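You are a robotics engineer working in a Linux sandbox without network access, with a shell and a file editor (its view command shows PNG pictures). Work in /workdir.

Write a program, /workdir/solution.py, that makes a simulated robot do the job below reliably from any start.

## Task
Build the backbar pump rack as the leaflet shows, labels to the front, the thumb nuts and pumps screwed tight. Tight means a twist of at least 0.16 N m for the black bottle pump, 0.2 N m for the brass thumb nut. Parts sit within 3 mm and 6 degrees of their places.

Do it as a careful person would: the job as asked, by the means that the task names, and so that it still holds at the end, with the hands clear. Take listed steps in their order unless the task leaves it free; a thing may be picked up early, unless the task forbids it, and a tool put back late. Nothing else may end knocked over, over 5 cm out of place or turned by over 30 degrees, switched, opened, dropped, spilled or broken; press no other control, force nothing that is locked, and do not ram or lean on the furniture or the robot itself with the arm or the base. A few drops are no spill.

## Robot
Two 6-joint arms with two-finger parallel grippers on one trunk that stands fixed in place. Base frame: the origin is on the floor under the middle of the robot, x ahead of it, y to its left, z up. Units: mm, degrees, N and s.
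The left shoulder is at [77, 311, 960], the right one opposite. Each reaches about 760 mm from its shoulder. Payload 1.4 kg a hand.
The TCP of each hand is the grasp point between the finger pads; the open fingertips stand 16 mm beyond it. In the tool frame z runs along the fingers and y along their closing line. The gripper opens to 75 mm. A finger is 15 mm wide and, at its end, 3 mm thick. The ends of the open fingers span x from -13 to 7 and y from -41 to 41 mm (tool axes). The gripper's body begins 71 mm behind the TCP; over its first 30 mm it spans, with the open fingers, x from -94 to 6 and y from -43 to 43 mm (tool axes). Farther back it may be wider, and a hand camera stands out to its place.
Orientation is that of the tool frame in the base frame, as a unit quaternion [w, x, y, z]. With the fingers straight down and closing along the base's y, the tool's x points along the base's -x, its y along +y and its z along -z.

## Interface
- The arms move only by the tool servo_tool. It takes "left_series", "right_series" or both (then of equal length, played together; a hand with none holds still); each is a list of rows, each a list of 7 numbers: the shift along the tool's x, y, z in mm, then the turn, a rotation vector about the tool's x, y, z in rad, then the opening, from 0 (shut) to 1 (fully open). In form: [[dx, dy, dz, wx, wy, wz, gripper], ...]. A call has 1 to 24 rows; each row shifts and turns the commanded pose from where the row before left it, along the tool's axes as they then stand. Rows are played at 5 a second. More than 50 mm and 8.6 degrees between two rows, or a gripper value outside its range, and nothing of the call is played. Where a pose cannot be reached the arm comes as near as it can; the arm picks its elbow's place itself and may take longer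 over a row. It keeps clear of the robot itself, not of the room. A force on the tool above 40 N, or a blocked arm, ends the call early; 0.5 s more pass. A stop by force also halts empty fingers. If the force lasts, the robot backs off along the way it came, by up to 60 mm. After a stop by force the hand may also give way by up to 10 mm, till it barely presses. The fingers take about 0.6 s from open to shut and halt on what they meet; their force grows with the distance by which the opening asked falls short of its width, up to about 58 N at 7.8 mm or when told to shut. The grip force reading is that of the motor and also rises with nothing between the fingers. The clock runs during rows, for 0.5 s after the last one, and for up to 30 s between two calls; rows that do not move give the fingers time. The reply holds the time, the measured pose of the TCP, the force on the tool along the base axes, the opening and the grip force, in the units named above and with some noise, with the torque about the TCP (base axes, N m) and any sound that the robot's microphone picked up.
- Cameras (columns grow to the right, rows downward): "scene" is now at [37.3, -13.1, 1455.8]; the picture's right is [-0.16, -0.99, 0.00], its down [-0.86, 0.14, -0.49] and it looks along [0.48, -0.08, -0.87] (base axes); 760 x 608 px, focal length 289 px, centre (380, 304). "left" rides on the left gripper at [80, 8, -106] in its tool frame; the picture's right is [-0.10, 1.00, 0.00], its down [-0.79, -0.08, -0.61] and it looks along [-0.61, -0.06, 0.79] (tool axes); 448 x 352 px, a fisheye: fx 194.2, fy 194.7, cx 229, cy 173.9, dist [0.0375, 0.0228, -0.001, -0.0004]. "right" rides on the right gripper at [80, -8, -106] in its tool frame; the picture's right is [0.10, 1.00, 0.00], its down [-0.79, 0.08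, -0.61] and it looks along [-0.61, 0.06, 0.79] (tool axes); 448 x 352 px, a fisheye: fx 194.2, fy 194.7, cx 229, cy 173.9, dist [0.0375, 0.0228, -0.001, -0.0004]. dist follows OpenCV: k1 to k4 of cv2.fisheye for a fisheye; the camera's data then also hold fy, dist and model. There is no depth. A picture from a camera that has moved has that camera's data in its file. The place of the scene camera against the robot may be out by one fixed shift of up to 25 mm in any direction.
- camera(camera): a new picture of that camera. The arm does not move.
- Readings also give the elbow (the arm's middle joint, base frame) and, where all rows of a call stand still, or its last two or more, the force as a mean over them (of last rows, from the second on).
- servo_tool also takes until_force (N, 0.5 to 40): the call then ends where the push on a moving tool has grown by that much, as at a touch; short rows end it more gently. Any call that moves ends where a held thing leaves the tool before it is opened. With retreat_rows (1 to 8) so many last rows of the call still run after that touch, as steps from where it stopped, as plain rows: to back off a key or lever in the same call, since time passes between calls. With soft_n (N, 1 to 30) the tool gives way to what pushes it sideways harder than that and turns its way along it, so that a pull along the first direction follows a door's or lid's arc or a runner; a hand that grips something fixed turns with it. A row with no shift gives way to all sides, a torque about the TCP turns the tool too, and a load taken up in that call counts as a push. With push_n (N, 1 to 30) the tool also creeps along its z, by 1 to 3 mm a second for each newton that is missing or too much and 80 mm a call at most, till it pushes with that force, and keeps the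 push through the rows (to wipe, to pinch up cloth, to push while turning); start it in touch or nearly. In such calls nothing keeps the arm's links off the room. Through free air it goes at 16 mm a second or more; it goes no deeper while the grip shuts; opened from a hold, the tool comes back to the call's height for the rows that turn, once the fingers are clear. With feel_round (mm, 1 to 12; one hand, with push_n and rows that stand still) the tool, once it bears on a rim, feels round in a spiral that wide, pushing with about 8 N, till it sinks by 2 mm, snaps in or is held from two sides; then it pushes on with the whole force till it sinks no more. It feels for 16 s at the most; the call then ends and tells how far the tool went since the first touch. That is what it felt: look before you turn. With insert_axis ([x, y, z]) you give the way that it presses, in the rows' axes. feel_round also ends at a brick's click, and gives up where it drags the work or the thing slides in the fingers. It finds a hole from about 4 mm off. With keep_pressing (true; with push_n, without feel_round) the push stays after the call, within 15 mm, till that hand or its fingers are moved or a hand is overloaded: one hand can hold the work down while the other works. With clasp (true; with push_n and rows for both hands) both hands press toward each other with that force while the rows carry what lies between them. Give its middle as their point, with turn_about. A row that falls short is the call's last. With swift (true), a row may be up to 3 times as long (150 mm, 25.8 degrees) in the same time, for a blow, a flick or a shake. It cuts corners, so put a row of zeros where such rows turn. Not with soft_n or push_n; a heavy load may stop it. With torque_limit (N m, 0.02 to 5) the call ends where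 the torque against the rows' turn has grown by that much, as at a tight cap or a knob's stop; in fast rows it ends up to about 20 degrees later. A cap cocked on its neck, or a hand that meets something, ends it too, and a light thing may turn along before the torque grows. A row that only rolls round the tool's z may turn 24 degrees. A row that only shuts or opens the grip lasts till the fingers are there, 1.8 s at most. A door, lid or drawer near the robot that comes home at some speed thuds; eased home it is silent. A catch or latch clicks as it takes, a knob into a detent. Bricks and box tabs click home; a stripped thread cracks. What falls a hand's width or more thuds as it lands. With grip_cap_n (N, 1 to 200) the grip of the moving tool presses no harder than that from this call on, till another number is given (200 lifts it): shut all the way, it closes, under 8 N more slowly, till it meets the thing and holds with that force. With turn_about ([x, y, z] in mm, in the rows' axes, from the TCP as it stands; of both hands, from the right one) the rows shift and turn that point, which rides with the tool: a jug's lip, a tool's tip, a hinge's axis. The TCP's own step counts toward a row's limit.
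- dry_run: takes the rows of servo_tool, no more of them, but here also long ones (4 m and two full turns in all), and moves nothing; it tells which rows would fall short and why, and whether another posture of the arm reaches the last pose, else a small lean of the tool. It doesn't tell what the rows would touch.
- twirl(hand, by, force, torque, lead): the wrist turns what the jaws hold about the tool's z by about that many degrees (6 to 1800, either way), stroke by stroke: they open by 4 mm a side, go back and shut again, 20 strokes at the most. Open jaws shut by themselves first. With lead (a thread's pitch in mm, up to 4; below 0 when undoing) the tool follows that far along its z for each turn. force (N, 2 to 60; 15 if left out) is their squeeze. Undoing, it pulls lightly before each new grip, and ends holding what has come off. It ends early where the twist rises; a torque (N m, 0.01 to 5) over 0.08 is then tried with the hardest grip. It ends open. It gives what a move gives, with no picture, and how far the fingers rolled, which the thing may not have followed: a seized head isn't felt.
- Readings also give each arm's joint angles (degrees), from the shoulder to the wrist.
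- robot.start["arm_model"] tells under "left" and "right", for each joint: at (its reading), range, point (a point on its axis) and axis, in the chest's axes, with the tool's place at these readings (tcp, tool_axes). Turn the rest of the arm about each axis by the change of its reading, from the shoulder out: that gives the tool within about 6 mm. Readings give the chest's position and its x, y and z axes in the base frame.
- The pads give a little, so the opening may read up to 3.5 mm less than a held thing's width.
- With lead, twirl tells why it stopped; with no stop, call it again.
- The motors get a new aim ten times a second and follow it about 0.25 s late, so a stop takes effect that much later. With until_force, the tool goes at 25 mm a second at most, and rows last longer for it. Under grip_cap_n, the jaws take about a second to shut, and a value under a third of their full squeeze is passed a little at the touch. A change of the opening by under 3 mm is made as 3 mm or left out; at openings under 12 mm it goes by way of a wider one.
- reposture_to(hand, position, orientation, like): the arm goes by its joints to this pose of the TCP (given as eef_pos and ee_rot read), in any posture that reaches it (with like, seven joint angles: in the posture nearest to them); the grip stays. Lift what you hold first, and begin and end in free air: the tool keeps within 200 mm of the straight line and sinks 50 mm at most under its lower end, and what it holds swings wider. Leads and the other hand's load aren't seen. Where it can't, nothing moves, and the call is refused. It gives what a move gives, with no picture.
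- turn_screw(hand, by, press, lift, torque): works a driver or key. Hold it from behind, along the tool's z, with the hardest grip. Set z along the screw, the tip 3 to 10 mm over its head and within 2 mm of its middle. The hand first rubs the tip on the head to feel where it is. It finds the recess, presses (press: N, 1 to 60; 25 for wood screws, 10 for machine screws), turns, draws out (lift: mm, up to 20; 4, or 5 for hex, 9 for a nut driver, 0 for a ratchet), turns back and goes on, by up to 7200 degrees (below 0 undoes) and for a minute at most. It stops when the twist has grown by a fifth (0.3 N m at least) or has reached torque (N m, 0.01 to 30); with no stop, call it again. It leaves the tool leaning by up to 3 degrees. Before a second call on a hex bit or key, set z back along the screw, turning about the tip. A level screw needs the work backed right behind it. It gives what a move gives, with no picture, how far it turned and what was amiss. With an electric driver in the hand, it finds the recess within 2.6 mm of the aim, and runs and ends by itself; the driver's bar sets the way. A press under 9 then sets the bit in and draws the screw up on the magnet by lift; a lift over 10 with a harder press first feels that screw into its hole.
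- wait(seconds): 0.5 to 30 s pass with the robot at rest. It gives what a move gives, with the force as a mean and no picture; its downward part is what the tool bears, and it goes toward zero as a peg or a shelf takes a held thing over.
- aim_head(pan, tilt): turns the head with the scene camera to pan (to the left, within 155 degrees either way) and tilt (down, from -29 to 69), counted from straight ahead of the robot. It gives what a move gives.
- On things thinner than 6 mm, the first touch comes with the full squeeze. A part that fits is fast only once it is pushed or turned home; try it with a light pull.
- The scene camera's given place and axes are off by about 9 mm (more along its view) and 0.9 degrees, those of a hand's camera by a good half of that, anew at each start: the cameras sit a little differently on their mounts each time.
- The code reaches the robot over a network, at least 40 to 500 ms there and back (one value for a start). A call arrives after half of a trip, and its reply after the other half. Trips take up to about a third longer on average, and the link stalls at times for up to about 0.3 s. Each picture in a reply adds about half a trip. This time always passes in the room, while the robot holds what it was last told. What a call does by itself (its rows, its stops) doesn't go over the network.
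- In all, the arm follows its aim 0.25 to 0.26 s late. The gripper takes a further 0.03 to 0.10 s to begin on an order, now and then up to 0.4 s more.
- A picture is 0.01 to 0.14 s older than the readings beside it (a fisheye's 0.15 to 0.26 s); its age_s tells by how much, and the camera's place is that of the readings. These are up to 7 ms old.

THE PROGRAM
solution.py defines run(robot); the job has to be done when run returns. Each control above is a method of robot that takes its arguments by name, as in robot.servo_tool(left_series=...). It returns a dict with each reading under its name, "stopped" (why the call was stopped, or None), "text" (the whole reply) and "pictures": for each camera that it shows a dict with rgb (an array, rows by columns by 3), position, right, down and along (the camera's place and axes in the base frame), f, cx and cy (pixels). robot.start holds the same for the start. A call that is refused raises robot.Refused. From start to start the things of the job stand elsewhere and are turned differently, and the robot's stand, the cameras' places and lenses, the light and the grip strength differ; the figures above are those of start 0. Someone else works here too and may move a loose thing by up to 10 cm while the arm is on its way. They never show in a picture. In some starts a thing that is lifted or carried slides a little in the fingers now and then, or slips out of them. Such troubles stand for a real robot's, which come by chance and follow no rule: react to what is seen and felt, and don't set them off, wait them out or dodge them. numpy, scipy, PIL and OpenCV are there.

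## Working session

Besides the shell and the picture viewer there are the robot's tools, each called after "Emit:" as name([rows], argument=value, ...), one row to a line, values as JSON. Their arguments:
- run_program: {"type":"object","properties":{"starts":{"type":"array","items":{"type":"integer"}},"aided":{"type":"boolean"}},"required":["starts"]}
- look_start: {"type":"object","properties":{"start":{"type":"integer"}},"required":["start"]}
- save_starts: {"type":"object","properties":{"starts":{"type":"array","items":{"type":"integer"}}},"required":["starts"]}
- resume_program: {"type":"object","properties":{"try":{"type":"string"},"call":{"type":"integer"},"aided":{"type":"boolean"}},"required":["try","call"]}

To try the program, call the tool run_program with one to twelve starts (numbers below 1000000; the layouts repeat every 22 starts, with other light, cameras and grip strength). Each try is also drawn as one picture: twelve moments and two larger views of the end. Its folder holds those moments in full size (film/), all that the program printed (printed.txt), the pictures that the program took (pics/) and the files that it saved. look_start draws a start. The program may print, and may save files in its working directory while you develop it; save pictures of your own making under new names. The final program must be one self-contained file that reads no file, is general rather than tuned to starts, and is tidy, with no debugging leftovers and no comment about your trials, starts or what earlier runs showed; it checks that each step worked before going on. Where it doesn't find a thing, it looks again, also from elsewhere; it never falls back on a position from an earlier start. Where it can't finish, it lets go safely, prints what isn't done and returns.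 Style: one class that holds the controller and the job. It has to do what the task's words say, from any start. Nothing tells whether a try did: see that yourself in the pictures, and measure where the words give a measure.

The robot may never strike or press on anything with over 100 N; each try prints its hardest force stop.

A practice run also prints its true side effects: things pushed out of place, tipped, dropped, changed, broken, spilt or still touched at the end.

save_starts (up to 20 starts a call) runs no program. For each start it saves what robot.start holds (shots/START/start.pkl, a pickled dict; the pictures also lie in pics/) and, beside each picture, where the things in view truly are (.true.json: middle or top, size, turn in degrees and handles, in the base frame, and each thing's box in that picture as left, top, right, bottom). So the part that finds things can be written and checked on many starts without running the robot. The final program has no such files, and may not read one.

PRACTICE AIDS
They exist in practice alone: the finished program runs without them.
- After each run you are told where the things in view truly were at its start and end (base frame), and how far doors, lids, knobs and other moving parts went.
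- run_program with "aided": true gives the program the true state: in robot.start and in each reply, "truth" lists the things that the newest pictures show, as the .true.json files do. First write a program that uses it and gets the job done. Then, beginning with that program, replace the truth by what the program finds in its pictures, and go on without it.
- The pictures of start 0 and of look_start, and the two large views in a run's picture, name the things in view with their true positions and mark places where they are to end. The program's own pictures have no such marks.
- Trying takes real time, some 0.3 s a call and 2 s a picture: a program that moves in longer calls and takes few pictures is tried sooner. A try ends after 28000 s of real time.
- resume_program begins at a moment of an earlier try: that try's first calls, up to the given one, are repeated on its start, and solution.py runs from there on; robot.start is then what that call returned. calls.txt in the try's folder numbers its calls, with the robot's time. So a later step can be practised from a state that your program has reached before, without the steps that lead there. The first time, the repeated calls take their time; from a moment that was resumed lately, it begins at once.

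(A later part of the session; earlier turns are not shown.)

```bash
cd /workdir && cat src/00* src/10_geometry.py src/20_camera.py src/30_shapes.py
```

```text
"""Builds the backbar pump rack with two soft arms.

The arms are calibrated from their own cameras, every part is located by fitting
its shape to the pictures, and every step is looked at again before the next.
Lengths are in mm and angles in degrees.
"""
import copy
import functools
import itertools

import cv2
import numpy as np
from scipy import ndimage, sparse
from scipy.spatial import ConvexHull
from scipy.spatial.transform import Rotation

# ------------------------------------------------------------------ poses

X, Y, Z = np.eye(3)


def unit(v):
    v = np.asarray(v, float)
    return v / (np.linalg.norm(v, axis=-1, keepdims=True) + 1e-12)


def wrap(angle, period=360):
    return (angle + period / 2) % period - period / 2


def shift(x=0.0, y=0.0, z=0.0):
    x, y, z = np.broadcast_arrays(x, y, z)
    pose = np.tile(np.eye(4), x.shape + (1, 1))
    pose[..., 0, 3], pose[..., 1, 3], pose[..., 2, 3] = x, y, z
    return pose


def turn(axis, angle):
    """Pose turned about the axis 0, 1 or 2; angle may be an array."""
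    angle = np.radians(angle)
    pose = np.tile(np.eye(4), np.shape(angle) + (1, 1))
    i, j = (axis + 1) % 3, (axis + 2) % 3
    pose[..., i, i] = pose[..., j, j] = np.cos(angle)
    pose[..., j, i], pose[..., i, j] = np.sin(angle), -np.sin(angle)
    return pose


def flat_pose(x, y, z, yaw=0.0):
    return shift(x, y, z) @ turn(2, yaw)


def inverse(pose):
    return np.linalg.inv(pose)


def apply(pose, points):
    return np.asarray(points, float) @ np.swapaxes(pose[..., :3, :3], -1, -2) + (
        pose[..., None, :3, 3] if np.ndim(points) > 1 else pose[..., :3, 3])


def from_twist(twist):
    pose = shift(*twist[:3])
    pose[:3, :3] = Rotation.from_rotvec(twist[3:], degrees=True).as_matrix()
    return pose


def to_twist(pose):
    return np.r_[pose[:3, 3], Rotation.from_matrix(pose[:3, :3]).as_rotvec(degrees=True)]


def yaw_of(pose):
    return np.degrees(np.arctan2(pose[1, 0], pose[0, 0]))


def lean_of(pose):
    return np.degrees(np.arccos(np.clip(pose[2, 2], -1, 1)))


def between(start, end, step, swing):
    """Poses along the straight way from start to end, without start."""
    twist = to_twist(inverse(start) @ end)
    count = int(np.ceil(max(np.linalg.norm(twist[:3]) / step, np.linalg.norm(twist[3:]) / swing, 1e-6)))
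    return np.array([start @ from_twist(twist * (i + 1) / count) for i in range(count)])


def pointing(azimuth, tilt):
    """Tool with a level closing line, its fingers tilted from straight down toward azimuth."""
    return turn(2, azimuth) @ turn(1, 180 - np.asarray(tilt, float))


# ------------------------------------------------------------------ arms

SIDE = {"left": 1, "right": -1}
JOINT_MIN = np.array([-148.0, -88, 2, -88, 2, -118])
JOINT_MAX = np.array([173.0, 118, 175, 88, 178, 118])
UPPER_ARM, FOREARM, WRIST, FLANGE = 264.0, (245.0, 60.0), 74.0, (166.3, -44.0)
FRICTION = np.array([0.28, 0.85, 0.65, 0.6, 0.5, 0.43])  # how far a joint trails its command
OPEN = 75.0
BACKLASH = np.array([0.12, 0.06, 0.03, 0.03, 0.08, 0.05])
FLEX = np.array([0.0, 0.045, 0.1, 0.4, 0.5, 0.3])  # degrees per N m
ERROR_SPREAD = np.r_[0.8, 0.4, 0.5, 2, 2, 3.5,  # the joints' zeros
                     0.6, 0.6, 0.6, 0.35, 0.35, 0.35,  # the camera's seat
                     7, 4, 4, 0.3, 0.6, 0.1]  # the shoulder's seat


def shoulder(hand):
    return np.array([60.0, 300.0 * SIDE[hand], 960.0])


def links(hand, joints):
    """Frames of the six joints and of the tool."""
    side, q = SIDE[hand], np.moveaxis(np.asarray(joints, float), -1, 0)
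    steps = (shift(*shoulder(hand)) @ turn(2, -side * q[0]),
             shift(20) @ turn(1, q[1]),
             shift(z=UPPER_ARM) @ turn(1, q[2] - 90),
             shift(FOREARM[0], 0, FOREARM[1]) @ turn(1, q[3]),
             shift(WRIST) @ turn(2, side * (q[4] - 90)),
             turn(0, -side * q[5]),
             shift(FLANGE[0], 0, FLANGE[1]) @ turn(1, 90))
    return list(itertools.accumulate(steps, np.matmul))


def forward(hand, joints):
    return links(hand, joints)[-1]


def solve_arm(hand, pose):
    """Joint angles for tool poses, and what is to spare of reach and joint ranges."""
    side, fore = SIDE[hand], np.hypot(*FOREARM)
    wrist = pose[..., :3, 3] - FLANGE[0] * pose[..., :3, 2] + FLANGE[1] * pose[..., :3, 0] - shoulder(hand)
    azimuth = np.degrees(np.arctan2(wrist[..., 1], wrist[..., 0]))
    local = turn(2, -azimuth) @ pose
    pitch = wrap(np.degrees(np.arctan2(-local[..., 2, 2], local[..., 0, 2])) - 90) + 90
    yaw = np.degrees(np.arcsin(np.clip(local[..., 1, 2], -1, 1)))
    out = np.hypot(wrist[..., 0], wrist[..., 1]) - 20 - WRIST * np.cos(np.radians(pitch))
    up = wrist[..., 2] + WRIST * np.sin(np.radians(pitch))
    span = np.hypot(out, up)

    def corner(a, b, c):
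        return np.degrees(np.arccos(np.clip((a * a + b * b - c * c) / (2 * a * b), -1, 1)))

    lift = np.degrees(np.arctan2(out, up)) - corner(UPPER_ARM, span, fore)
    elbow = 180 - corner(UPPER_ARM, fore, span) + np.degrees(np.arctan2(FOREARM[1], FOREARM[0]))
    rest = turn(2, -yaw) @ turn(1, -pitch) @ local
    roll = -side * np.degrees(np.arctan2(rest[..., 2, 1], rest[..., 1, 1]))
    joints = np.stack([-side * azimuth, lift, elbow, pitch - lift - elbow + 90, 90 + side * yaw, roll], -1)
    in_range = np.minimum(joints - JOINT_MIN, JOINT_MAX - joints).min(-1)
    return joints, np.minimum(UPPER_ARM + fore - span, 2 * in_range)


def jacobian(hand, joints, point):
    """Shift of a point that rides with the tool, and the tool's turn, per degree of each joint."""
    side, frames = SIDE[hand], links(hand, joints)
    axes = np.array([f[:3, :3] @ a for f, a in zip(frames, (-side * Z, Y, Y, Y, side * Z, -side * X))])
    arms = point - np.array([f[:3, 3] for f in frames[:6]])
    return np.r_[np.radians(np.cross(axes, arms).T), axes.T]


def sag(hand, joints):
    """How far the links bend under their own weight, joint by joint."""
    frames = links(hand, joints)
    masses = ((1.15, frames[2][:3, 3], 2), (0.9, frames[3][:3, 3], 3), (0.9, apply(frames[6], [-40, 0, -120]), 6))
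    torque = sum(-9.81e-3 * kg * np.degrees(jacobian(hand, joints, at)[2]) * (np.arange(6) < carried_by)
                 for kg, at, carried_by in masses)
    return FLEX * torque


# ------------------------------------------------------------------ cameras

class View:
    """A picture with its lens and the pose of its camera."""

    def __init__(self, picture, hand=None):
        self.rgb, self.hand = np.ascontiguousarray(picture["rgb"], np.uint8), hand
        self.focal = np.array([picture["f"], picture.get("fy", picture["f"])])
        self.centre = np.array([picture["cx"], picture["cy"]])
        self.fisheye = picture.get("dist")
        left, _, right = np.linalg.svd(np.array([picture["right"], picture["down"], picture["along"]], float).T)
        self.pose = shift(*picture["position"])
        self.pose[:3, :3] = left @ right
        self.joints = self.opening = self.mount = None

    @property
    def blind(self):
        """The solids of the camera's own gripper."""
        if self.mount is None:
            return np.zeros((0, 10, 4))
        return Part("gripper", gripper_shape(round(self.opening)), self.pose @ inverse(self.mount)).planes(1.2)

    def _stretch(self, angle):
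        return 1 + sum(k * angle ** (2 * i + 2) for i, k in enumerate(self.fisheye))

    def lens(self, points):
        """Pixels of points given in the camera's frame."""
        if self.fisheye is None:
            scale = 1 / np.maximum(points[..., 2], 1e-3)
        else:
            radius = np.hypot(points[..., 0], points[..., 1]) + 1e-9
            angle = np.arctan2(radius, points[..., 2])
            scale = angle * self._stretch(np.minimum(angle, 1.6)) / radius
        return points[..., :2] * scale[..., None] * self.focal + self.centre

    def project(self, points):
        return self.lens((np.asarray(points, float) - self.pose[:3, 3]) @ self.pose[:3, :3])

    def bearings(self, pixels):
        """Unit rays through pixels, in the camera's frame."""
        plane = (np.asarray(pixels, float) - self.centre) / self.focal
        radius = np.linalg.norm(plane, axis=-1, keepdims=True) + 1e-9
        angle = np.arctan(radius)
        if self.fisheye is not None:
            for _ in range(10):
                angle = radius / self._stretch(angle)
        return np.concatenate([plane * np.sin(angle) / radius, np.cos(angle)], -1)

    def on_level(self, pixels, height):
        rays = self.bearings(pixels) @ self.pose[:3, :3].T
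        return self.pose[:3, 3] + rays * (height - self.pose[2, 3]) / np.minimum(rays[..., 2:], -1e-3)

    def inside(self, pixels, border=3):
        height, width = self.rgb.shape[:2]
        ok = np.all((pixels >= border) & (pixels <= [width - 1 - border, height - 1 - border]), -1)
        if self.fisheye is not None:
            ok &= np.linalg.norm(pixels - self.centre, axis=-1) < LENS_CIRCLE - border
        return ok

    def open_sight(self, known=()):
        """1 where the picture shows the room, 0 where it shows known parts, the camera's own gripper or nothing."""
        height, width = self.rgb.shape[:2]
        pixels = np.stack(np.meshgrid(np.arange(2, width, 4), np.arange(2, height, 4)), -1).reshape(-1, 2)
        clear = self.inside(pixels) & ~hidden(apply(self.pose, 500 * self.bearings(pixels)), self.pose[:3, 3], self.blind)
        clear = cv2.resize(clear.reshape(height // 4, -1).astype(np.float32), (width, height), interpolation=cv2.INTER_NEAREST)
        for part in known:
            for points in part.shape.wires:
                local = apply(inverse(self.pose) @ part.pose, points)
                if local[:, 2].min() > 0:
                    cv2.fillConvexPoly(clear, cv2.convexHull(np.rint(self.lens(local).clip(-2000, 2000)).astype(np.int32)), 0)
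        return clear


LENS_CIRCLE = 226


def find_features(view, mask):
    sift = cv2.SIFT_create(1200, contrastThreshold=0.015, enable_precise_upscale=True)
    points, codes = sift.detectAndCompute(cv2.cvtColor(view.rgb, cv2.COLOR_RGB2GRAY), mask.astype(np.uint8))
    if codes is None:
        return np.zeros((0, 2)), np.zeros((0, 128), np.float32)
    pixels = np.array([p.pt for p in points])
    first = np.unique(pixels.round(2), axis=0, return_index=True)[1]
    return pixels[first], np.sqrt(codes[first] / codes[first].sum(1, keepdims=True))


def match_features(first, second):
    """Index pairs of features that are each other's clear best."""
    if min(len(first), len(second)) < 2:
        return np.zeros((0, 2), int)
    gap = np.sqrt(np.maximum(2 - 2 * first @ second.T, 0))
    best, two = gap.argmin(1), np.partition(gap, 1, axis=1)
    clear = (two[:, 0] < 0.78 * two[:, 1]) & (gap.argmin(0)[best] == np.arange(len(best)))
    return np.c_[np.flatnonzero(clear), best[clear]]


def landmarks(views, pixels, matches, tolerance):
    """Chains matches into points in space; gives the points and rows of view, point, pixel."""
    first = np.r_[0, np.cumsum([len(p) for p in pixels])]
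    owner = np.repeat(np.arange(len(views)), np.diff(first))
    rays = np.concatenate([v.bearings(p) @ v.pose[:3, :3].T for v, p in zip(views, pixels)])
    eyes = np.array([v.pose[:3, 3] for v in views])[owner]
    a, b = np.concatenate([m + first[[i, j]] for (i, j), m in matches.items()]).T
    meet = np.abs(np.sum(unit(np.cross(eyes[b] - eyes[a], rays[a])) * rays[b], 1)) < tolerance
    graph = sparse.coo_matrix((np.ones(meet.sum()), (a[meet], b[meet])), (len(rays),) * 2)
    count, chain = sparse.csgraph.connected_components(graph, directed=False)
    across = np.eye(3) - rays[:, :, None] * rays[:, None]
    normal, pull = np.tile(1e-9 * np.eye(3), (count, 1, 1)), np.zeros((count, 3, 1))
    np.add.at(normal, chain, across)
    np.add.at(pull, chain, across @ eyes[:, :, None])
    points = np.linalg.solve(normal, pull)[..., 0]
    depth = np.sum((points[chain] - eyes) * rays, 1)
    miss = np.linalg.norm(np.cross(points[chain] - eyes, rays), axis=1)
    size = np.bincount(chain)
    good = size >= 3
    good &= np.bincount(np.unique(np.c_[chain, owner], axis=0)[:, 0]) == size
    good[chain[(depth < 60) | (depth > 8000) | (miss > 1.2 * tolerance * depth)]] = False
    used = good[chain]
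    return points[good], owner[used], (np.cumsum(good) - 1)[chain[used]], np.concatenate(pixels)[used]


def reduce_bundle(views, points, seen_in, seen_point, seen_at):
    """Normal equations for steps of the cameras, and a function that lets the points follow them."""
    poses = np.array([v.pose for v in views])[seen_in]
    local = np.einsum("nji,nj->ni", poses[:, :3, :3], points[seen_point] - poses[:, :3, 3])
    nudged = local[:, None] + np.r_[np.zeros((1, 3)), 0.01 * np.eye(3)]
    pixels = np.zeros((len(local), 4, 2))
    for i, view in enumerate(views):
        pixels[seen_in == i] = view.lens(nudged[seen_in == i])
    miss = seen_at - pixels[:, 0]
    error = np.linalg.norm(miss, axis=1)
    weight = 1 / (0.35 * np.hypot(1, error / max(0.4, 2 * np.median(error))))
    slope = (pixels[:, 1:] - pixels[:, :1]).transpose(0, 2, 1) / 0.01 * weight[:, None, None]
    miss = (miss * weight[:, None]).ravel()

    def blocks(values, column, columns):
        size = (2 * len(values), values.shape[2] * columns)
        return sparse.bsr_matrix((values, column, np.arange(len(values) + 1)), size).tocsr()

    by_camera = blocks(np.concatenate([-slope, np.radians(np.cross(slope, local[:, None]))], 2), seen_in, len(views))
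    slope = slope @ poses[:, :3, :3].transpose(0, 2, 1)
    by_point = blocks(slope, seen_point, len(points))
    own = np.zeros((len(points), 3, 3))
    np.add.at(own, seen_point, slope.transpose(0, 2, 1) @ slope)
    own += 1e-5 * np.trace(own, axis1=1, axis2=2)[:, None, None] * np.eye(3)
    own = sparse.bsr_matrix((np.linalg.inv(own), np.arange(len(points)), np.arange(len(points) + 1))).tocsr()
    mixed, pull = by_camera.T @ by_point, by_point.T @ miss

    def follow(step):
        move = (own @ (pull - mixed.T @ step)).reshape(-1, 3)
        limit = 0.4 * np.linalg.norm(points - poses[:, :3, 3].mean(0), axis=1, keepdims=True)
        return points + move * np.minimum(1, limit / (np.linalg.norm(move, axis=1, keepdims=True) + 1e-9))

    normal = (by_camera.T @ by_camera - mixed @ own @ mixed.T).toarray()
    return normal, by_camera.T @ miss - mixed @ (own @ pull), follow, np.median(error)


# ------------------------------------------------------------------ shapes

PRINTED = -1e-6  # in place of a radius: the edge of something printed on its first face


class Shape:
    """Convex solids for hiding and bumping, and samples along the edges for fitting.

    A sample is a point, its edge's direction, the two faces that meet there and the edge's radius.
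    """

    def __init__(self, colour=None):
        self.colour, self.samples, self.wires = colour, np.zeros((0, 13)), []
        self.solids, self.bounds, self.skin = np.zeros((0, 10, 4)), np.zeros((0, 2, 3)), np.zeros((0, 3))

    @staticmethod
    def count(length):
        return int(np.ceil(1.3 * np.sqrt(length)))

    def solid(self, corners):
        corners = np.array(corners, float)
        planes = np.unique(ConvexHull(corners).equations.round(4) * [1, 1, 1, -1] + 0.0, axis=0)
        self.solids = np.r_[self.solids, np.resize(planes, (1, 10, 4))]
        self.bounds = np.r_[self.bounds, [[corners.min(0), corners.max(0)]]]
        touches = np.abs(corners @ planes[:, :3].T - planes[:, 3]) < 0.1
        lines = [np.linspace(corners[a], corners[b], 2 + int(np.linalg.norm(corners[a] - corners[b]) / 8))[1:-1]
                 for a, b in np.argwhere(np.triu(touches.astype(int) @ touches.T, 1) >= 2)]
        self.wires.append(np.concatenate([corners] + lines))
        self.skin = np.concatenate(self.wires)
        return self

    def block(self, *spans):
        return self.solid(list(itertools.product(*spans)))

    def prism(self, x, y, zs, radius):
        ring = apply(turn(2, np.arange(8) * 45.0 + 22.5), 1.04 * radius * X)
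        return self.solid(np.r_[ring + [x, y, zs[0]], ring + [x, y, zs[1]]])

    def edge(self, points, direction, face, other, radius=0.0):
        columns = np.broadcast_arrays(points, direction, face, other)
        self.samples = np.r_[self.samples, np.c_[np.hstack(columns), np.full(len(points), radius)]]
        return self

    def line(self, start, end, face, other, radius=0.0):
        start, end = np.asarray(start, float), np.asarray(end, float)
        count = self.count(np.linalg.norm(end - start))
        points = start + (np.arange(count)[:, None] + 0.5) / count * (end - start)
        return self.edge(points, unit(end - start), face, other, radius)

    def outline(self, *spans, radius=0.0, corner=0.0, sense=1, axes=(0, 1, 2), ends=(0, 1)):
        """Edges of a box; radius rounds them all, corner the upright ones; sense -1 makes it a recess."""
        spans = np.array(spans, float)
        for axis in axes:
            i, j = (axis + 1) % 3, (axis + 2) % 3
            rounding, short = (max(radius, corner), radius) if axis == 2 else (radius, max(radius, corner))
            for a, b in itertools.product((0, 1), repeat=2):
                if axis == 2 or (a if i == 2 else b) in ends:
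                    faces = np.eye(3)[[i, j]] * [[2 * a - 1], [2 * b - 1]]
                    middle = spans[[i, j], [a, b]] @ np.abs(faces) - rounding * faces.sum(0)
                    start, end = middle + np.outer(spans[axis] + [short, -short], np.eye(3)[axis])
                    self.line(start, end, *(faces * [sense, sense, 1]), rounding)
        return self

    def box(self, *spans, **rounding):
        return self.block(*spans).outline(*spans, **rounding)

    def recess(self, xs, ys, top):
        return self.outline(xs, ys, (top, top), sense=-1, axes=(0, 1), ends=(1,))

    def rim(self, x, y, z, radius, face=1, sense=1):
        out = apply(turn(2, np.linspace(0, 360, 2 * self.count(6 * radius), endpoint=False)), X)
        return self.edge([x, y, z] + radius * out, np.cross(Z, out), face * Z, sense * out)

    def rod(self, x, y, zs, radius, rims=(0, 1)):
        for way in (1, -1):
            self.line(*[[x, y, z] for z in zs[::way]], 0 * Z, 0 * Z, radius)
        for end in rims:
            self.rim(x, y, zs[end], radius, 2 * end - 1)
        return self.prism(x, y, zs, radius)


class Part:
    """A thing with a shape and a pose."""

    def __init__(self, name, shape, pose):
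        self.name, self.shape, self.pose = name, shape, pose

    def planes(self, grown=0.0):
        planes = self.shape.solids.copy()
        planes[..., :3] = planes[..., :3] @ self.pose[:3, :3].T
        planes[..., 3] += planes[..., :3] @ self.pose[:3, 3] + grown
        return planes


def about(middle, size):
    return middle - size / 2, middle + size / 2


# The parts' frames lie under their middles, with the axes of the rack when they are in place:
# x to the back, y to the left, z up.
COLOURS = ("purple", "orange", "green")
PITCH, POST_Y = 72.0, 123.0
POCKET_X, PAN_X, SLOT_X = 42.3, -23.0, -66.3
BASE_TOP, BLOCK_TOP, RAIL_TOP, POST_TOP, STUD_TOP = 6.9, 28.2, 18.8, 108.1, 122.0
NECK_TOP, PLATE, TUBE, COLLAR_SEAT = 122.6, 4.6, 96.0, 117.5
STAND_TOP, STAND_PITCH, REST_TOP, HOLDER_FLOOR = 103.0, 75.0, 14.0, 5.0
LEAFLET_LEAN, TABLE_SKIN = 30.0, 4.2


def rack_shape():
    shape = Shape("grey").box((-75, 75), (-135, 135), (0, BASE_TOP))
    shape.box(about(POCKET_X, 60.4), about(0, 208.2), (BASE_TOP, BLOCK_TOP))
    shape.box(about(SLOT_X + 0.2, 16.2), about(0, 207.8), (BASE_TOP, RAIL_TOP))
    for y in (-PITCH, 0, PITCH):
        shape.recess(about(POCKET_X, 49.5), about(y, 49.5), BLOCK_TOP)
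        shape.recess(about(SLOT_X, 6.4), about(y, 51.3), RAIL_TOP)
    for side in (-1, 1):
        shape.rod(POCKET_X, side * POST_Y, (BASE_TOP, POST_TOP), 7, rims=(1,))
        shape.rod(POCKET_X, side * POST_Y, (POST_TOP, STUD_TOP), 2.3, rims=(1,))
        for x, y in ((28.6, 85), (-28.6, 85), (0, 104.1)):
            shape.prism(PAN_X + x, side * y, (BASE_TOP, 15.7), 2.5)
    return shape


def bottle_shape(colour):
    shape = Shape(colour).box(about(0, 46.4), about(0, 46.4), (0, 96.9), radius=3.5)
    for side in (-1, 1):
        corners = [(side * 23.4, y, z) for y, z in ((-18, 33.5), (18, 33.5), (18, 83.8), (-18, 83.8))]
        for start, end, inward in zip(corners, corners[1:] + corners[:1], (Z, -Y, -Z, Y)):
            shape.line(start, end, side * X, inward, PRINTED)
    return shape.rod(0, 0, (99.3, NECK_TOP), 11.3, rims=(1,)).rim(0, 0, NECK_TOP, 9.6, sense=-1)


def keeper_shape():
    shape = Shape("grey").box(about(0, 40), about(0, 270), (0, PLATE))
    for y, radius in ((-POST_Y, 3.4), (-PITCH, 13.2), (0, 13.2), (PITCH, 13.2), (POST_Y, 3.4)):
        shape.rim(0, y, PLATE, radius, sense=-1)
    return shape


def pump_shape():
    shape = Shape("black").rod(0, 0, (0, 17.8), 16).rod(0, 0, (19.5, 24.2), 9, rims=(1,))
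    shape.rod(0, 0, (24.2, 33.4), 4.5, rims=()).rod(0, 0, (33.4, 42), 11.3)
    return shape.box((-27.7, -11), about(0, 7.6), (35.3, 41.6), radius=1).prism(0, 0, (-TUBE, 0), 2)


def pan_shape():
    shape = Shape("black").outline(about(0, 48.6), about(0, 199), (0, 15.6), radius=1, corner=3)
    for side in (-1, 1):
        shape.block(about(side * 23, 2.6), about(0, 199), (0, 15.6))
        shape.block(about(0, 48.6), about(side * 98.2, 2.6), (0, 15.6))
    return shape.block(about(0, 46), about(0, 196), (0, 2))


def grate_shape():
    shape = Shape("grey").outline(about(0, 39.8), about(0, 187.6), (10.1, 10.1), axes=(0, 1), ends=(1,))
    return shape.block(about(0, 39.8), about(0, 187.6), (0, 10.1)).rod(0, 0, (10.1, 24.7), 6.2)


def stand_shape():
    shape = Shape("wood").box(about(0, 226), about(0, 46), (STAND_TOP - 5, STAND_TOP))
    for side in (-1, 1):
        shape.block(about(side * 110, 6), about(0, 46), (0, STAND_TOP - 5))
    return shape


def leaflet_shape():
    shape, tip = Shape("white").outline((0, 0), about(0, 421), (3, 306), axes=(1, 2)), turn(1, LEAFLET_LEAN)
    shape.samples[:, :12] = (shape.samples[:, :12].reshape(-1, 3) @ tip[:3, :3].T).reshape(-1, 12)
    return shape.solid([(x, y, z) for x, z in ((0, 0), (153, 265), (160, 265), (160, 0)) for y in (-210, 210)])


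SHAPES = {"rack": rack_shape(), "keeper": keeper_shape(), "pump": pump_shape(), "pan": pan_shape(),
          "grate": grate_shape(), "stand": stand_shape(), "leaflet": leaflet_shape(),
          "nut": Shape("brass").rod(0, 0, (5, 13), 12.9).rod(0, 0, (0, 5), 7, rims=(0,)).rim(0, 0, 13, 3.05, sense=-1),
          "holder": Shape("wood").box(about(0, 32), about(0, 224), (0, 16)),
          "rest": Shape("wood").block(about(0, 44), about(0, 212), (0, REST_TOP - 0.5)),
          **{f"{colour} bottle": bottle_shape(colour) for colour in COLOURS},
          **{f"{colour} tag": Shape(colour).box(about(0, 4.6), about(0, 49.6), (0, 36)) for colour in COLOURS}}
TABLE = Part("table", Shape().block((-260, 380), about(0, 900), (-40, TABLE_SKIN)), np.eye(4))


@functools.lru_cache(maxsize=200)
def gripper_shape(opening, margin=0.0):
    """Fingers, body, wrist and camera in the tool's frame; all but the fingers are grown by margin."""
    shape = Shape("black")
    sections = ((16, -4, 7, 2.5), (-12, -26, 7.5, 7), (-68, -78, 8, 29))  # z, least and most x, thickness
    for side in (-1, 1):
        for pair in (sections[:2], sections[1:]):
            shape.solid([(x, side * (opening / 2 + y), z) for z, *xs, thick in pair for x in xs for y in (0, thick)])
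    grown = np.array([-margin, margin])
    shape.block(*(np.array([(-94, 6), (-46, 46), (-100, -65)]) + grown))
    shape.block(*(np.array([(-75, -13), (-31, 31), (-220, -100)]) + grown))
    if margin:
        shape.block(*(np.array([(-13, 78), (-14, 14), (-130, -116)]) + grown))
        cube = list(itertools.product(*(np.array([(-12, 12), (-20, 20), (-12, 12)]) + grown)))
        shape.solid(apply(shift(87, 0, -116) @ turn(1, -37.6), cube))
    return shape


def finger_outline():
    """The silhouette of the open fingers and the wrist, as the hand's own camera sees it."""
    shape = Shape("black")
    outer = np.array([(7.15, 39.6, 14), (7.35, 44.2, -12.75), (8, 58.8, -49.7)])
    inner = np.array([(-4.85, 37.1, 13), (-16.5, 37.3, 0.95), (-51.6, 39.35, -40)])
    for side in (-1, 1):
        for corners, facing in ((outer, side), (inner, -side)):
            for start, end in zip(corners, corners[1:]):
                shape.line(start * [1, side, 1], end * [1, side, 1], X, facing * Y)
        shape.line((7.15, side * 37.5, 13.8), (7.15, side * 38.5, 13.8), X, Z)
        shape.line(*[(-43.1, 0, z) for z in (-95, -125)[::side]], 0 * Z, 0 * Z, 28.2)
    return shape


def depth_in(points, planes):
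    """The least distance of points from solids; it is negative inside one."""
    if not len(points) or not len(planes):
        return np.inf
    flat = planes.transpose(1, 0, 2).reshape(-1, 4).astype(np.float32)
    return float((flat[:, :3] @ points.T.astype(np.float32) - flat[:, 3:]).reshape(10, -1).max(0).min())


def clearance(moving, poses, obstacles, enough=25.0, floor=True):
    """For each pose of the tool, the gap between parts that ride with it and the table or the obstacles."""
    skin = np.concatenate([apply(p.pose, p.shape.skin) for p in moving])
    planes = np.concatenate([p.planes() for p in moving])
    others = np.concatenate([apply(p.pose, p.shape.skin) for p in obstacles])
    solids = np.concatenate([p.planes() for p in obstacles])
    middle = np.concatenate([apply(p.pose, p.shape.bounds.mean(1)) for p in obstacles])
    half = np.concatenate([np.ptp(p.shape.bounds, axis=1) / 2 @ np.abs(p.pose[:3, :3]).T for p in obstacles]) + enough
    low, high, gaps = skin.min(0) - enough, skin.max(0) + enough, []
    for pose in poses:
        points, local = apply(pose, skin), apply(inverse(pose), others)
        near = np.all((middle + half > points.min(0)) & (middle - half < points.max(0)), 1)
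        top = (middle + half)[near, 2].max(initial=0)
        gaps.append(min(enough, points[:, 2].min() if floor else enough, depth_in(points[points[:, 2] < top], solids[near]),
                        depth_in(local[np.all((local > low) & (local < high), 1)], planes)))
    return np.array(gaps)

cat: 'src/00*': No such file or directory
```

```bash
cd /workdir && cat src/40_fitting.py src/45_grips.py src/60_survey.py
```

```text
# ------------------------------------------------------------------ fitting shapes to pictures

BLOOM = 0.58  # pixels by which a bright face eats into a black one


def ramp(value, start, end):
    return np.clip((value - start) / (end - start), 0, 1)


def likeness(rgb, colour):
    """How well pixels go with a colour, from 0 to 1."""
    red, green, blue = np.moveaxis(np.log(rgb.astype(np.float32) + 6), -1, 0)
    warm, cool = red - green, blue - green
    if colour == "purple":
        return ramp(cool, -0.05, 0.25) * ramp(warm, 0.08, 0.22)
    if colour == "green":
        return ramp(warm, 0.0, -0.25) * ramp(cool, -0.1, -0.25)
    if colour == "orange":
        return ramp(warm - cool, 0.72, 1.0) * ramp(warm, 0.27, 0.35)
    if colour == "brass":
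        return np.maximum(ramp(cool + 1.5 * warm, -0.1, -0.3) * ramp(warm, -0.15, -0.05), 0.5 * ramp(green, 5.4, 5.5))
    if colour == "wood":
        return ramp(warm - cool, 0.25, 0.45)
    grey = ramp(np.hypot(warm, cool), 0.3, 0.17)
    if colour == "black":
        return ramp(green, 4.9, 4.4) * np.maximum(grey, ramp(green, 4.1, 3.6))
    return grey * (ramp(green, 4.3, 4.9) if colour == "white" else ramp(green, 3.7, 4.2))


def hidden(points, eye, planes, own=False):
    """Whether solids lie between points and the eye; own solids don't hide what lies in them."""
    if not len(planes) or not len(points):
        return np.zeros(len(points), bool)
    flat = planes.reshape(-1, 4).astype(np.float32)
    outside = points.astype(np.float32) @ flat[:, :3].T - flat[:, 3]
    rate = unit(eye - points).astype(np.float32) @ flat[:, :3].T
    meet = (-outside / np.where(np.abs(rate) < 1e-6, 1e-6, rate)).reshape(len(points), *planes.shape[:2])
    entering = (rate <= -1e-6).reshape(meet.shape)
    enter, leave = np.where(entering, meet, -1e6).max(2), np.where(entering, 1e6, meet).min(2)
    distance = np.linalg.norm(eye - points, axis=1, keepdims=True)
    return np.any((enter < leave) & ((enter if own else leave) > 0.8) & (enter < distance) & (leave < distance), 1)


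def contour(part, view, blockers):
    """The part's edges that the view should show: points, pixels, outward pixel normals, pixels per mm."""
    samples, eye = part.shape.samples, view.pose[:3, 3]
    direction, face, other = (samples[:, i:i + 3] @ part.pose[:3, :3].T for i in (3, 6, 9))
    axis, radius = apply(part.pose, samples[:, :3]), samples[:, 12]
    out = unit(np.cross(direction, eye - axis))
    out *= np.where(np.sum(out * (face * (radius[:, None] >= 0) + other), 1, keepdims=True) < 0, -1, 1)
    facing = [np.sum(f * unit(eye - axis - radius[:, None] * f), 1) for f in (face, other)]
    shows = np.select([radius > 0, radius < 0], [facing[0] * facing[1] <= 0, facing[0] > 0.25], np.maximum(*facing) > 0.05)
    slope = np.clip(radius / np.linalg.norm(np.cross(direction, eye - axis), axis=1), 0, 0.9)[:, None]
    toward = unit(eye - axis - direction * np.sum(direction * (eye - axis), 1, keepdims=True))
    points = axis + radius[:, None] * (out * np.sqrt(1 - slope ** 2) + toward * slope)
    pixels = view.project(points)
    index = np.flatnonzero(shows & view.inside(pixels))
    index = index[~hidden(points[index], eye, part.planes(-0.3), own=True)]
    others = [b.planes(-0.3) for b in blockers if b is not part] + [view.blind]
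    index = index[~hidden(points[index], eye, np.concatenate(others))]
    points, pixels = points[index], pixels[index]
    motion = np.stack([view.project(points + 0.05 * e) - pixels for e in np.eye(3)], -1) / 0.05
    along = np.einsum("nij,nj->ni", motion, direction[index])
    normal = unit(along[:, ::-1] * [1, -1])
    gain = np.einsum("ni,nij->nj", normal, motion)
    sign = np.where(np.sum(gain * out[index], 1, keepdims=True) < 0, -1, 1)
    return index, points, pixels, normal * sign, gain * sign


def edge_strength(view, pixels, normal, reach, colour):
    """How much of an edge there is at half-pixel steps across each sample."""
    steps = np.arange(-2 * reach - 4, 2 * reach + 5)[None, :, None] / 2
    across = (pixels[:, None] + steps * normal[:, None]).astype(np.float32)
    along = (normal[:, None, ::-1] * [1, -1]).astype(np.float32)
    rgb = view.rgb.astype(np.float32)
    profile = sum(cv2.remap(rgb, across + k * along, None, cv2.INTER_CUBIC, borderMode=cv2.BORDER_REPLICATE)
                  for k in (-1.1, 0, 1.1)).clip(0) / 3
    slope = 2 * np.sqrt(np.mean(ndimage.gaussian_filter1d(profile, 1.1, axis=1, order=1) ** 2, 2))[:, 4:-4]
    peak = np.ones(slope.shape, bool)
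    peak[:, [0, -1]] = False
    peak[:, 1:-1] = (slope[:, 1:-1] >= slope[:, :-2]) & (slope[:, 1:-1] > slope[:, 2:])
    before, after = np.roll(slope, 1, 1), np.roll(slope, -1, 1)
    place = steps[:, 4:-4, 0] + 0.25 * (before - after) / np.minimum(before + after - 2 * slope, -1e-6)
    light = profile.mean(2) + 1
    place += BLOOM * (light[:, 7:-1] - light[:, 1:-7]) / (light[:, 7:-1] + light[:, 1:-7])
    gate = likeness(profile, colour) if colour else np.ones(light.shape)
    gate = (0.15 + 0.85 * np.maximum(gate[:, 1:-7], gate[:, 2:-6])) * view.inside(across[:, 4:-4])
    return np.where(peak, place, 0), peak * gate * slope ** 2 / (slope ** 2 + 7 ** 2) * (slope > 2.5)


def fit(loose, parts, views, blockers=(), rounds=3):
    """Moves what is loose till the parts' edges lie on those in the views.

    loose lists groups as (parts or views, the frame they move in, spread of that twist).
    Gives for each part the share and the number of its samples that were found, and the twists' doubt.
    """
    spread = np.concatenate([group[2] for group in loose]) + 1e-4
    state, random = np.zeros(len(spread)), np.random.default_rng(0)
    for stage in range(rounds):
        sights = [(part, view, *contour(part, view, list(parts) + list(blockers))) for part in parts for view in views]
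        sights = [s for s in sights if len(s[2])]
        if not sights:
            return np.zeros(len(parts)), np.zeros(len(parts)), spread
        slope = np.concatenate([np.hstack([
            (any(part is m for m in members) - any(view is m for m in members))
            * np.c_[gain @ frame[:3, :3], np.radians(np.cross(points - frame[:3, 3], gain)) @ frame[:3, :3]]
            for members, frame, _ in loose]) for part, view, _, points, _, _, gain in sights])
        width = np.percentile(np.linalg.norm(slope * spread, axis=1), 80) if stage == 0 else 0
        reach = int(np.clip(2.5 * width + 3, 3 if stage > 1 else 5, 40))
        place, strength = map(np.concatenate, zip(*[
            edge_strength(view, pixels, normal, reach, part.shape.colour) for part, view, _, _, pixels, normal, _ in sights]))
        step = search(slope, strength, spread, width, random) if width > 0.8 else np.zeros(len(spread))
        for blur in (1.2, 1.0, 0.8, 0.6, 0.5, 0.5):
            miss = place - (slope @ step)[:, None]
            belief = strength * np.exp(-0.5 * (miss / blur) ** 2)
            best = belief.argmax(1)[:, None]
            weight, miss = (np.take_along_axis(a, best, 1)[:, 0] for a in (belief, miss))
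            normal = slope.T @ (weight[:, None] * slope) + np.diag(spread ** -2)
            step += np.linalg.solve(normal, slope.T @ (weight * miss) - (state + step) / spread ** 2)
        state += step
        for (members, frame, _), twist in zip(loose, step.reshape(-1, 6)):
            for member in members:
                member.pose = frame @ from_twist(twist) @ inverse(frame) @ member.pose
    owner = np.concatenate([np.full(len(s[2]), [p is s[0] for p in parts].index(True)) for s in sights])
    found = np.bincount(owner, (strength * (np.abs(place - (slope @ step)[:, None]) < 0.9)).max(1), len(parts))
    return found / np.maximum(np.bincount(owner, minlength=len(parts)), 1), found, np.sqrt(np.diag(np.linalg.inv(normal)))


def search(slope, strength, spread, width, random):
    """The step that puts most samples on edges, by drawing ever closer round the best so far."""
    rows = random.permutation(len(slope))[:400]
    slope, strength, middle = slope[rows], strength[rows], strength.shape[1] // 2
    steps, scale = random.normal(size=(1500, len(spread))) * spread, 1.0
    while True:
        blur = max(0.7, 0.3 * width * scale)
        table = strength.copy()
        for k in range(1, int(5 * blur)):
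            near = strength[:, k:], strength[:, :-k]
            for into, source in zip((table[:, :-k], table[:, k:]), near):
                np.maximum(into, source * np.exp(-0.125 * (k / blur) ** 2), out=into)
        table[:, [0, -1]] = table.mean(1, keepdims=True)
        column = np.clip(np.rint(2 * steps @ slope.T).astype(int) + middle, 0, 2 * middle)
        score = table[np.arange(len(rows)), column].sum(1) - np.sum((steps / spread) ** 2, 1) * len(rows) / 400
        best = steps[np.argsort(-score)[:25]]
        if width * scale < 0.5:
            return best[0]
        scale *= 0.55
        steps = np.r_[best, np.repeat(best, 24, 0) + random.normal(size=(600, len(spread))) * spread * scale * 0.5]


def tint(points, views, colour, blockers):
    """How well each point goes with a colour, over the views that show it, and how much was seen of it."""
    planes = [b.planes(-0.5) for b in blockers]
    total, weights = np.zeros((2, len(points)))
    for view in views:
        pixels, eye = view.project(points), view.pose[:3, 3]
        seen = np.flatnonzero(view.inside(pixels))
        seen = seen[~hidden(points[seen], eye, np.concatenate(planes + [view.blind]))]
        column, row = np.rint(pixels[seen]).astype(int).T
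        weight = 1e5 / np.sum((points[seen] - eye) ** 2, 1)
        total[seen] += weight * likeness(view.rgb[row, column], colour)
        weights[seen] += weight
    return total / (weights + 0.01), weights


def grid(*axes):
    return np.array(list(itertools.product(*map(np.atleast_1d, axes))), float)


@functools.cache
def template(shape):
    """Points within a shape, and points in a band round it, by which to know it from above."""
    if shape is SHAPES["rack"]:
        along, across = np.linspace(-128, 128, 14), np.linspace(-68, 68, 7)
        return grid(across, along, 8), np.r_[grid(across, (-146, 146), 8), grid((-88, 110), along, 8)]
    if shape is SHAPES["leaflet"]:
        tip, heights = turn(1, LEAFLET_LEAN), (30, 90, 150, 280)
        return (apply(tip, grid(0, np.linspace(-198, 198, 9), heights)),
                apply(tip, np.r_[grid(0, (-224, 224), heights), grid(0, np.linspace(-198, 198, 6), 325)]))
    random = np.random.default_rng(0)
    bounds = shape.bounds[shape.bounds[:, 1, 2] > 1]
    low, high = bounds[:, 0].min(0), bounds[:, 1].max(0)
    flat = high[2] < 30
    points = random.uniform(low - [10, 10, 0], high + [10, 10, 0], (6000, 3))
    points[:, 2] = min(high[2], 12) - 1 if flat else np.clip(np.round(points[:, 2] / 15) * 15, 15, high[2] - 4)
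    outside = (points @ shape.solids[..., :3].transpose(0, 2, 1) - shape.solids[:, None, :, 3]).max(2).min(0)
    within = np.all((points[:, :2] > low[:2]) & (points[:, :2] < high[:2]), 1)
    return points[within if flat else outside < 0][:80], points[~within & (outside > 3)][:80]


def guesses(views, shape, height, known, middle, reach, yaws, count=4, cell=4):
    """The likeliest upright poses of a shape at a height, by its colour in what the known parts leave of the views."""
    inner, outer = (points + height * Z for points in template(shape))
    margin = int(np.linalg.norm(np.r_[inner, outer][:, :2], axis=1).max() / cell) + 2
    size = (2 * np.asarray(reach) / cell).astype(int) + 1
    xs, ys = (middle[i] - reach[i] + cell * np.arange(-margin, size[i] + margin) for i in (0, 1))
    masks = [(likeness(view.rgb, shape.colour), view.open_sight(known)) for view in views]

    @functools.cache
    def level(z):
        cells = np.stack(np.broadcast_arrays(xs[:, None], ys, z), -1).astype(np.float32)
        total, weights = 0.01, 0.1
        for view, (like, clear) in zip(views, masks):
            pixels = view.project(cells).astype(np.float32)
            weight = cv2.remap(clear, pixels, None, cv2.INTER_NEAREST) * 1e5 / np.sum((cells - view.pose[:3, 3]) ** 2, -1)
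            total, weights = total + weight * cv2.remap(like, pixels, None, cv2.INTER_LINEAR), weights + weight
        return (total / weights).astype(np.float32)

    def mean_at(points):
        cells = np.rint(points[:, :2] / cell).astype(int) + margin
        return sum(level(round(z))[i:i + size[0], j:j + size[1]] for (i, j), z in zip(cells, points[:, 2])) / len(points)

    score = np.array([mean_at(apply(turn(2, yaw), inner)) - mean_at(apply(turn(2, yaw), outer)) for yaw in yaws])
    found, apart = [], int(24 / cell)
    for _ in range(count):
        k, i, j = np.unravel_index(score.argmax(), score.shape)
        found.append((score[k, i, j], flat_pose(xs[i + margin], ys[j + margin], height, yaws[k])))
        score[:, max(i - apart, 0):i + apart + 1, max(j - apart, 0):j + apart + 1] = -1
    return found


# ------------------------------------------------------------------ how parts are handled

PAD = np.array([0, 0, 8.0])  # the middle of the fingers' pads; a tilted finger ends about 10 lower
TILTS, ROUND = np.arange(15, 86, 5.0), np.arange(-180, 180, 7.5)


class Handling:
    """The grips for a kind of part, and the heights by which it is taken and put.

    A hold is a point of the part for the middle of the pads, the azimuths of the tool, the part's width
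    there and a penalty. lift takes the part clear of where it lies, depth is the way from the mouth of
    its place to its seat, slack its room in that mouth, and play how much wider than it the fingers open.
    """

    def __init__(self, holds, lift, depth, slack, force, play=16, past=0.0, tail=0.0, torque=None, pitch=None):
        self.lift, self.depth, self.slack, self.force, self.play = lift, depth, slack, force, play
        self.tail, self.torque, self.pitch = tail, torque, pitch
        rows = np.array([(*point, azimuth, tilt, width, penalty)
                         for point, azimuths, width, penalty in holds for azimuth in azimuths for tilt in TILTS])
        x, y, z, azimuth, tilt, self.widths, penalty = rows.T
        self.grips = flat_pose(x, y, z, azimuth) @ shift(past) @ pointing(0, tilt) @ shift(*-PAD)
        self.penalties = penalty + np.abs(tilt - 42) / 15


HANDLING = {
    "bottle": Handling([((0, 0, 112), ROUND, 23, 0)], 30, BLOCK_TOP - BASE_TOP, 1.5, 45, play=22, past=4),
    "keeper": Handling([((0, y, 7.2), (-90, 90), 40, abs(y) / 25) for y in np.arange(-120, 121, 12)],
                       25, BASE_TOP + NECK_TOP - POST_TOP, 1.1, 50),
    "nut": Handling([((0, 0, 12.5), ROUND, 25.5, 0)], 25, STUD_TOP - POST_TOP - PLATE, 1.0, 50, torque=0.38, pitch=1),
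    "pump": Handling([((0, 0, 13.2), ROUND, 32, 0)], TUBE + 12, BASE_TOP + NECK_TOP - COLLAR_SEAT, 1.2, 45,
                     past=2, tail=TUBE, torque=0.3, pitch=3),
    "pan": Handling([((0, side * 98.5, 14.7), (0, 180), 2.5, 3) for side in (-1, 1)]
                    + [((side * 23.2, y, 14.7), (-90, 90), 2.5, abs(y) / 40) for side in (-1, 1) for y in (-60, -30, 0, 30, 60)]
                    + [((0, y, 14.7), (-90, 90), 49, abs(y) / 40 - 2) for y in (-70, -40, 0, 40, 70)], 25, 9, 1.7, 40, play=9),
    "grate": Handling([((0, 0, 22.5), ROUND, 12.4, 0)], 25, 13.6, 1.7, 40),
    "tag": Handling([((0, 0, 27), (0,), 50, 0), ((0, 0, 27), (-90, 90), 5, 0)], 25, RAIL_TOP - BASE_TOP, 0.8, 25, play=12),
}


def kind_of(name):
    return next(kind for kind in HANDLING if kind in name)


JITTER = (0.25, 0.25, 0.25, 0.05, 0.05, 0.05)  # how far one picture's camera may be from where it is reckoned


def copy_of(part):
    return Part(part.name, part.shape, part.pose)


def landing_spots(slack):
    """Where to try a part, ahead of and beside the middle of its place, the likeliest first.

    The camera judges distance worst, and a part that is pressed on a rim slides ahead by itself.
    """
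    spots = grid(1.5 * np.arange(-3, 4), 0.9 * np.arange(-2, 3)) * max(slack, 1)
    spots = spots[np.argsort(np.linalg.norm(spots / [2.2, 1], axis=1) + 0.01 * spots[:, 0])]
    return np.r_[spots[:1], spots[:5], spots[:21]] - [max(0, 2.2 - 1.2 * slack), 0]


def assembly_steps():
    """For each step of the leaflet: the like parts that will do, the part that takes one, and its seats on that."""
    either_way, any_way = turn(2, np.array([0, 180])), turn(2, np.arange(0, 360, 30))
    row = list(zip(COLOURS, (PITCH, 0, -PITCH)))
    rolled = np.concatenate([shift(POCKET_X, 0, POST_TOP + roll / 4) @ turn(1, -roll) @ either_way for roll in (0, 6, 12)])
    return [*(([f"{colour} bottle"], "rack", shift(POCKET_X, y, BASE_TOP) @ either_way) for colour, y in row),
            (["keeper"], "rack", rolled),
            *((["nut 1", "nut 2"], "rack", shift(POCKET_X, y, POST_TOP + PLATE) @ any_way) for y in (POST_Y, -POST_Y)),
            *((["pump 1", "pump 2", "pump 3"], f"{COLOURS[i]} bottle", shift(z=COLLAR_SEAT - BASE_TOP) @ any_way) for i in (1, 2, 0)),
            (["pan"], "rack", shift(PAN_X, 0, BASE_TOP) @ either_way),
            (["grate"], "pan", shift(z=2) @ either_way),
            *(([f"{colour} tag"], "rack", shift(SLOT_X, y, BASE_TOP)[None]) for colour, y in row)]


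    # -------------------------------------------------------------- finding things

    def reframe(self, pose, views):
        """Makes a pose the origin."""
        for hand in SIDE:
            self.base[hand] = inverse(pose) @ self.base[hand]
        for thing in list(views) + list(self.parts.values()):
            thing.pose = inverse(pose) @ thing.pose

    def others(self, *names):
        return [part for name, part in self.parts.items() if name not in names]

    def blockers(self, *names):
        """What may hide the named parts."""
        return self.others(*names) + [TABLE]

    def find(self, name, views, height=0.0, middle=(40, 0), reach=(280, 440), yaws=None):
        """Looks for a part that stands upright at a height, wherever no other part is."""
        shape, others = SHAPES[name.rstrip(" 123")], self.blockers(name)
        length, width = np.ptp(shape.skin, axis=0)[[1, 0]]
        yaws = np.arange(0, 180, 4 if length > 100 else 15 if length > 1.5 * width else 22.5) if yaws is None else yaws
        known = [part for part in others if part.shape.colour]
        best, most = None, 0
        for score, pose in guesses(views, shape, height, known, middle, reach, yaws):
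            part = Part(name, shape, pose)
            (share,), (count,), _ = fit([([part], pose, [3, 3, 1, 0, 0, 2 + 400 / length])], [part], views, others)
            core = apply(part.pose, template(shape)[0])
            free = all(depth_in(core, other.planes()) > -1 for other in known)
            if free and score > 0.08 and share > 0.18 and score * share > most:
                best, most = part, score * share
        if best is None:
            raise Trouble(f"the {name} is not in sight")
        self.parts[name] = best
        self.say("found", name, most, to_twist(best.pose))
        best.pose = flat_pose(*best.pose[:3, 3], wrap(yaw_of(best.pose), 180))
        if "bottle" in name or "pump" in name:
            self.find_turn(best, views, np.arange(0, 180 if "bottle" in name else 360, 22.5))
        return best

    def find_turn(self, part, views, turns):
        """Tries turns of a part about its axis, for its label or its nozzle, and keeps the best."""
        trials = [Part(part.name, part.shape, pose) for pose in part.pose @ turn(2, turns)]
        spread, others = [1, 1, 0.5, 0, 0, turns[1] / 3], self.blockers(part.name)
        fits = [fit([([trial], trial.pose, spread)], [trial], views, others, 2) for trial in trials]
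        score = [count[0] * share[0] for share, count, _ in fits]
        part.pose = trials[np.argmax(score)].pose

    def scene_view(self):
        view = View(self.robot.camera(camera="scene")["pictures"]["scene"])
        view.pose = self.base["left"] @ view.pose
        return view

    def set_support(self, name, carried, views):
        """Puts the stand or the holder under the row of three that it carries."""
        row = np.array([self.parts[n].pose[:2, 3] for n in carried])
        along = np.linalg.svd(row - row.mean(0))[2][0]
        pose = flat_pose(*row.mean(0), 0, wrap(np.degrees(np.arctan2(along[1], along[0])) - 90 * (name == "holder"), 180))
        self.parts[name] = Part(name, SHAPES[name], pose)

    def survey(self):
        for hand in SIDE:
            self.swing(hand, PARKED)
            self.resync(hand)
        scene = self.scene_view()
        score, pose = guesses([scene], SHAPES["rack"], 0, [], (500, 0), (300, 600), np.arange(-60, 61, 5), 1, 6)[0]
        self.reframe(pose, [])
        tours = {hand: self.take_tour(hand) for hand in SIDE}
        for hand in SIDE:
            self.find_mount(hand, tours[hand])
        views = tours["left"] + tours["right"]
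        self.calibrate(views)
        self.find_all(views)

    def find_all(self, views):
        rack = Part("rack", SHAPES["rack"], guesses(views, SHAPES["rack"], 0, [], (0, 0), (70, 70), np.arange(-12, 13, 2), 1)[0][1])
        for spread in ([5, 5, 7, 0.5, 0.7, 1.5], [1, 1, 1, 0.5, 0.5, 0.5]):
            share = fit([([rack], rack.pose, spread)], [rack], views)[0][0]
        self.say("rack", share)
        if share < 0.4:
            raise Trouble("the rack is not in sight")
        self.parts = {"rack": rack}
        self.reframe(rack.pose, views)
        self.find("leaflet", views, 0, (150, 0), (60, 120), np.arange(-12, 13, 3))
        pumps, tags = [f"pump {n}" for n in (1, 2, 3)], [f"{colour} tag" for colour in COLOURS]
        for name in pumps:
            self.find(name, views, STAND_TOP, yaws=np.arange(0, 360, 45))
        self.set_support("stand", pumps, views)
        for colour in COLOURS:
            self.find(f"{colour} bottle", views, yaws=np.arange(0, 90, 22.5))
        keeper = self.find("keeper", views, REST_TOP)
        self.parts["rest"] = Part("rest", SHAPES["rest"], keeper.pose @ shift(z=-REST_TOP))
        for name in ("pan", "grate"):
            self.find(name, views)
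        for name in tags:
            self.find(name, views, HOLDER_FLOOR)
        self.set_support("holder", tags, views)
        holder = self.parts["holder"]
        fit([([holder], holder.pose, [2, 2, 0.5, 0, 0, 1.5])], [holder], views, self.blockers("holder"))
        for name in tags:
            slot = np.round(apply(inverse(holder.pose), self.parts[name].pose[:3, 3])[1] / PITCH)
            self.parts[name].pose = holder.pose @ shift(0, slot * PITCH, HOLDER_FLOOR)
        for name in ("nut 1", "nut 2"):
            self.find(name, views, yaws=[0])
        for name, part in self.parts.items():
            if name not in ("rest", "rack", *tags):
                fit([([part], part.pose, [1.5, 1.5, 1, 0, 0, 2])], [part], views, self.blockers(name))

    def say(self, *words):
        pass
```

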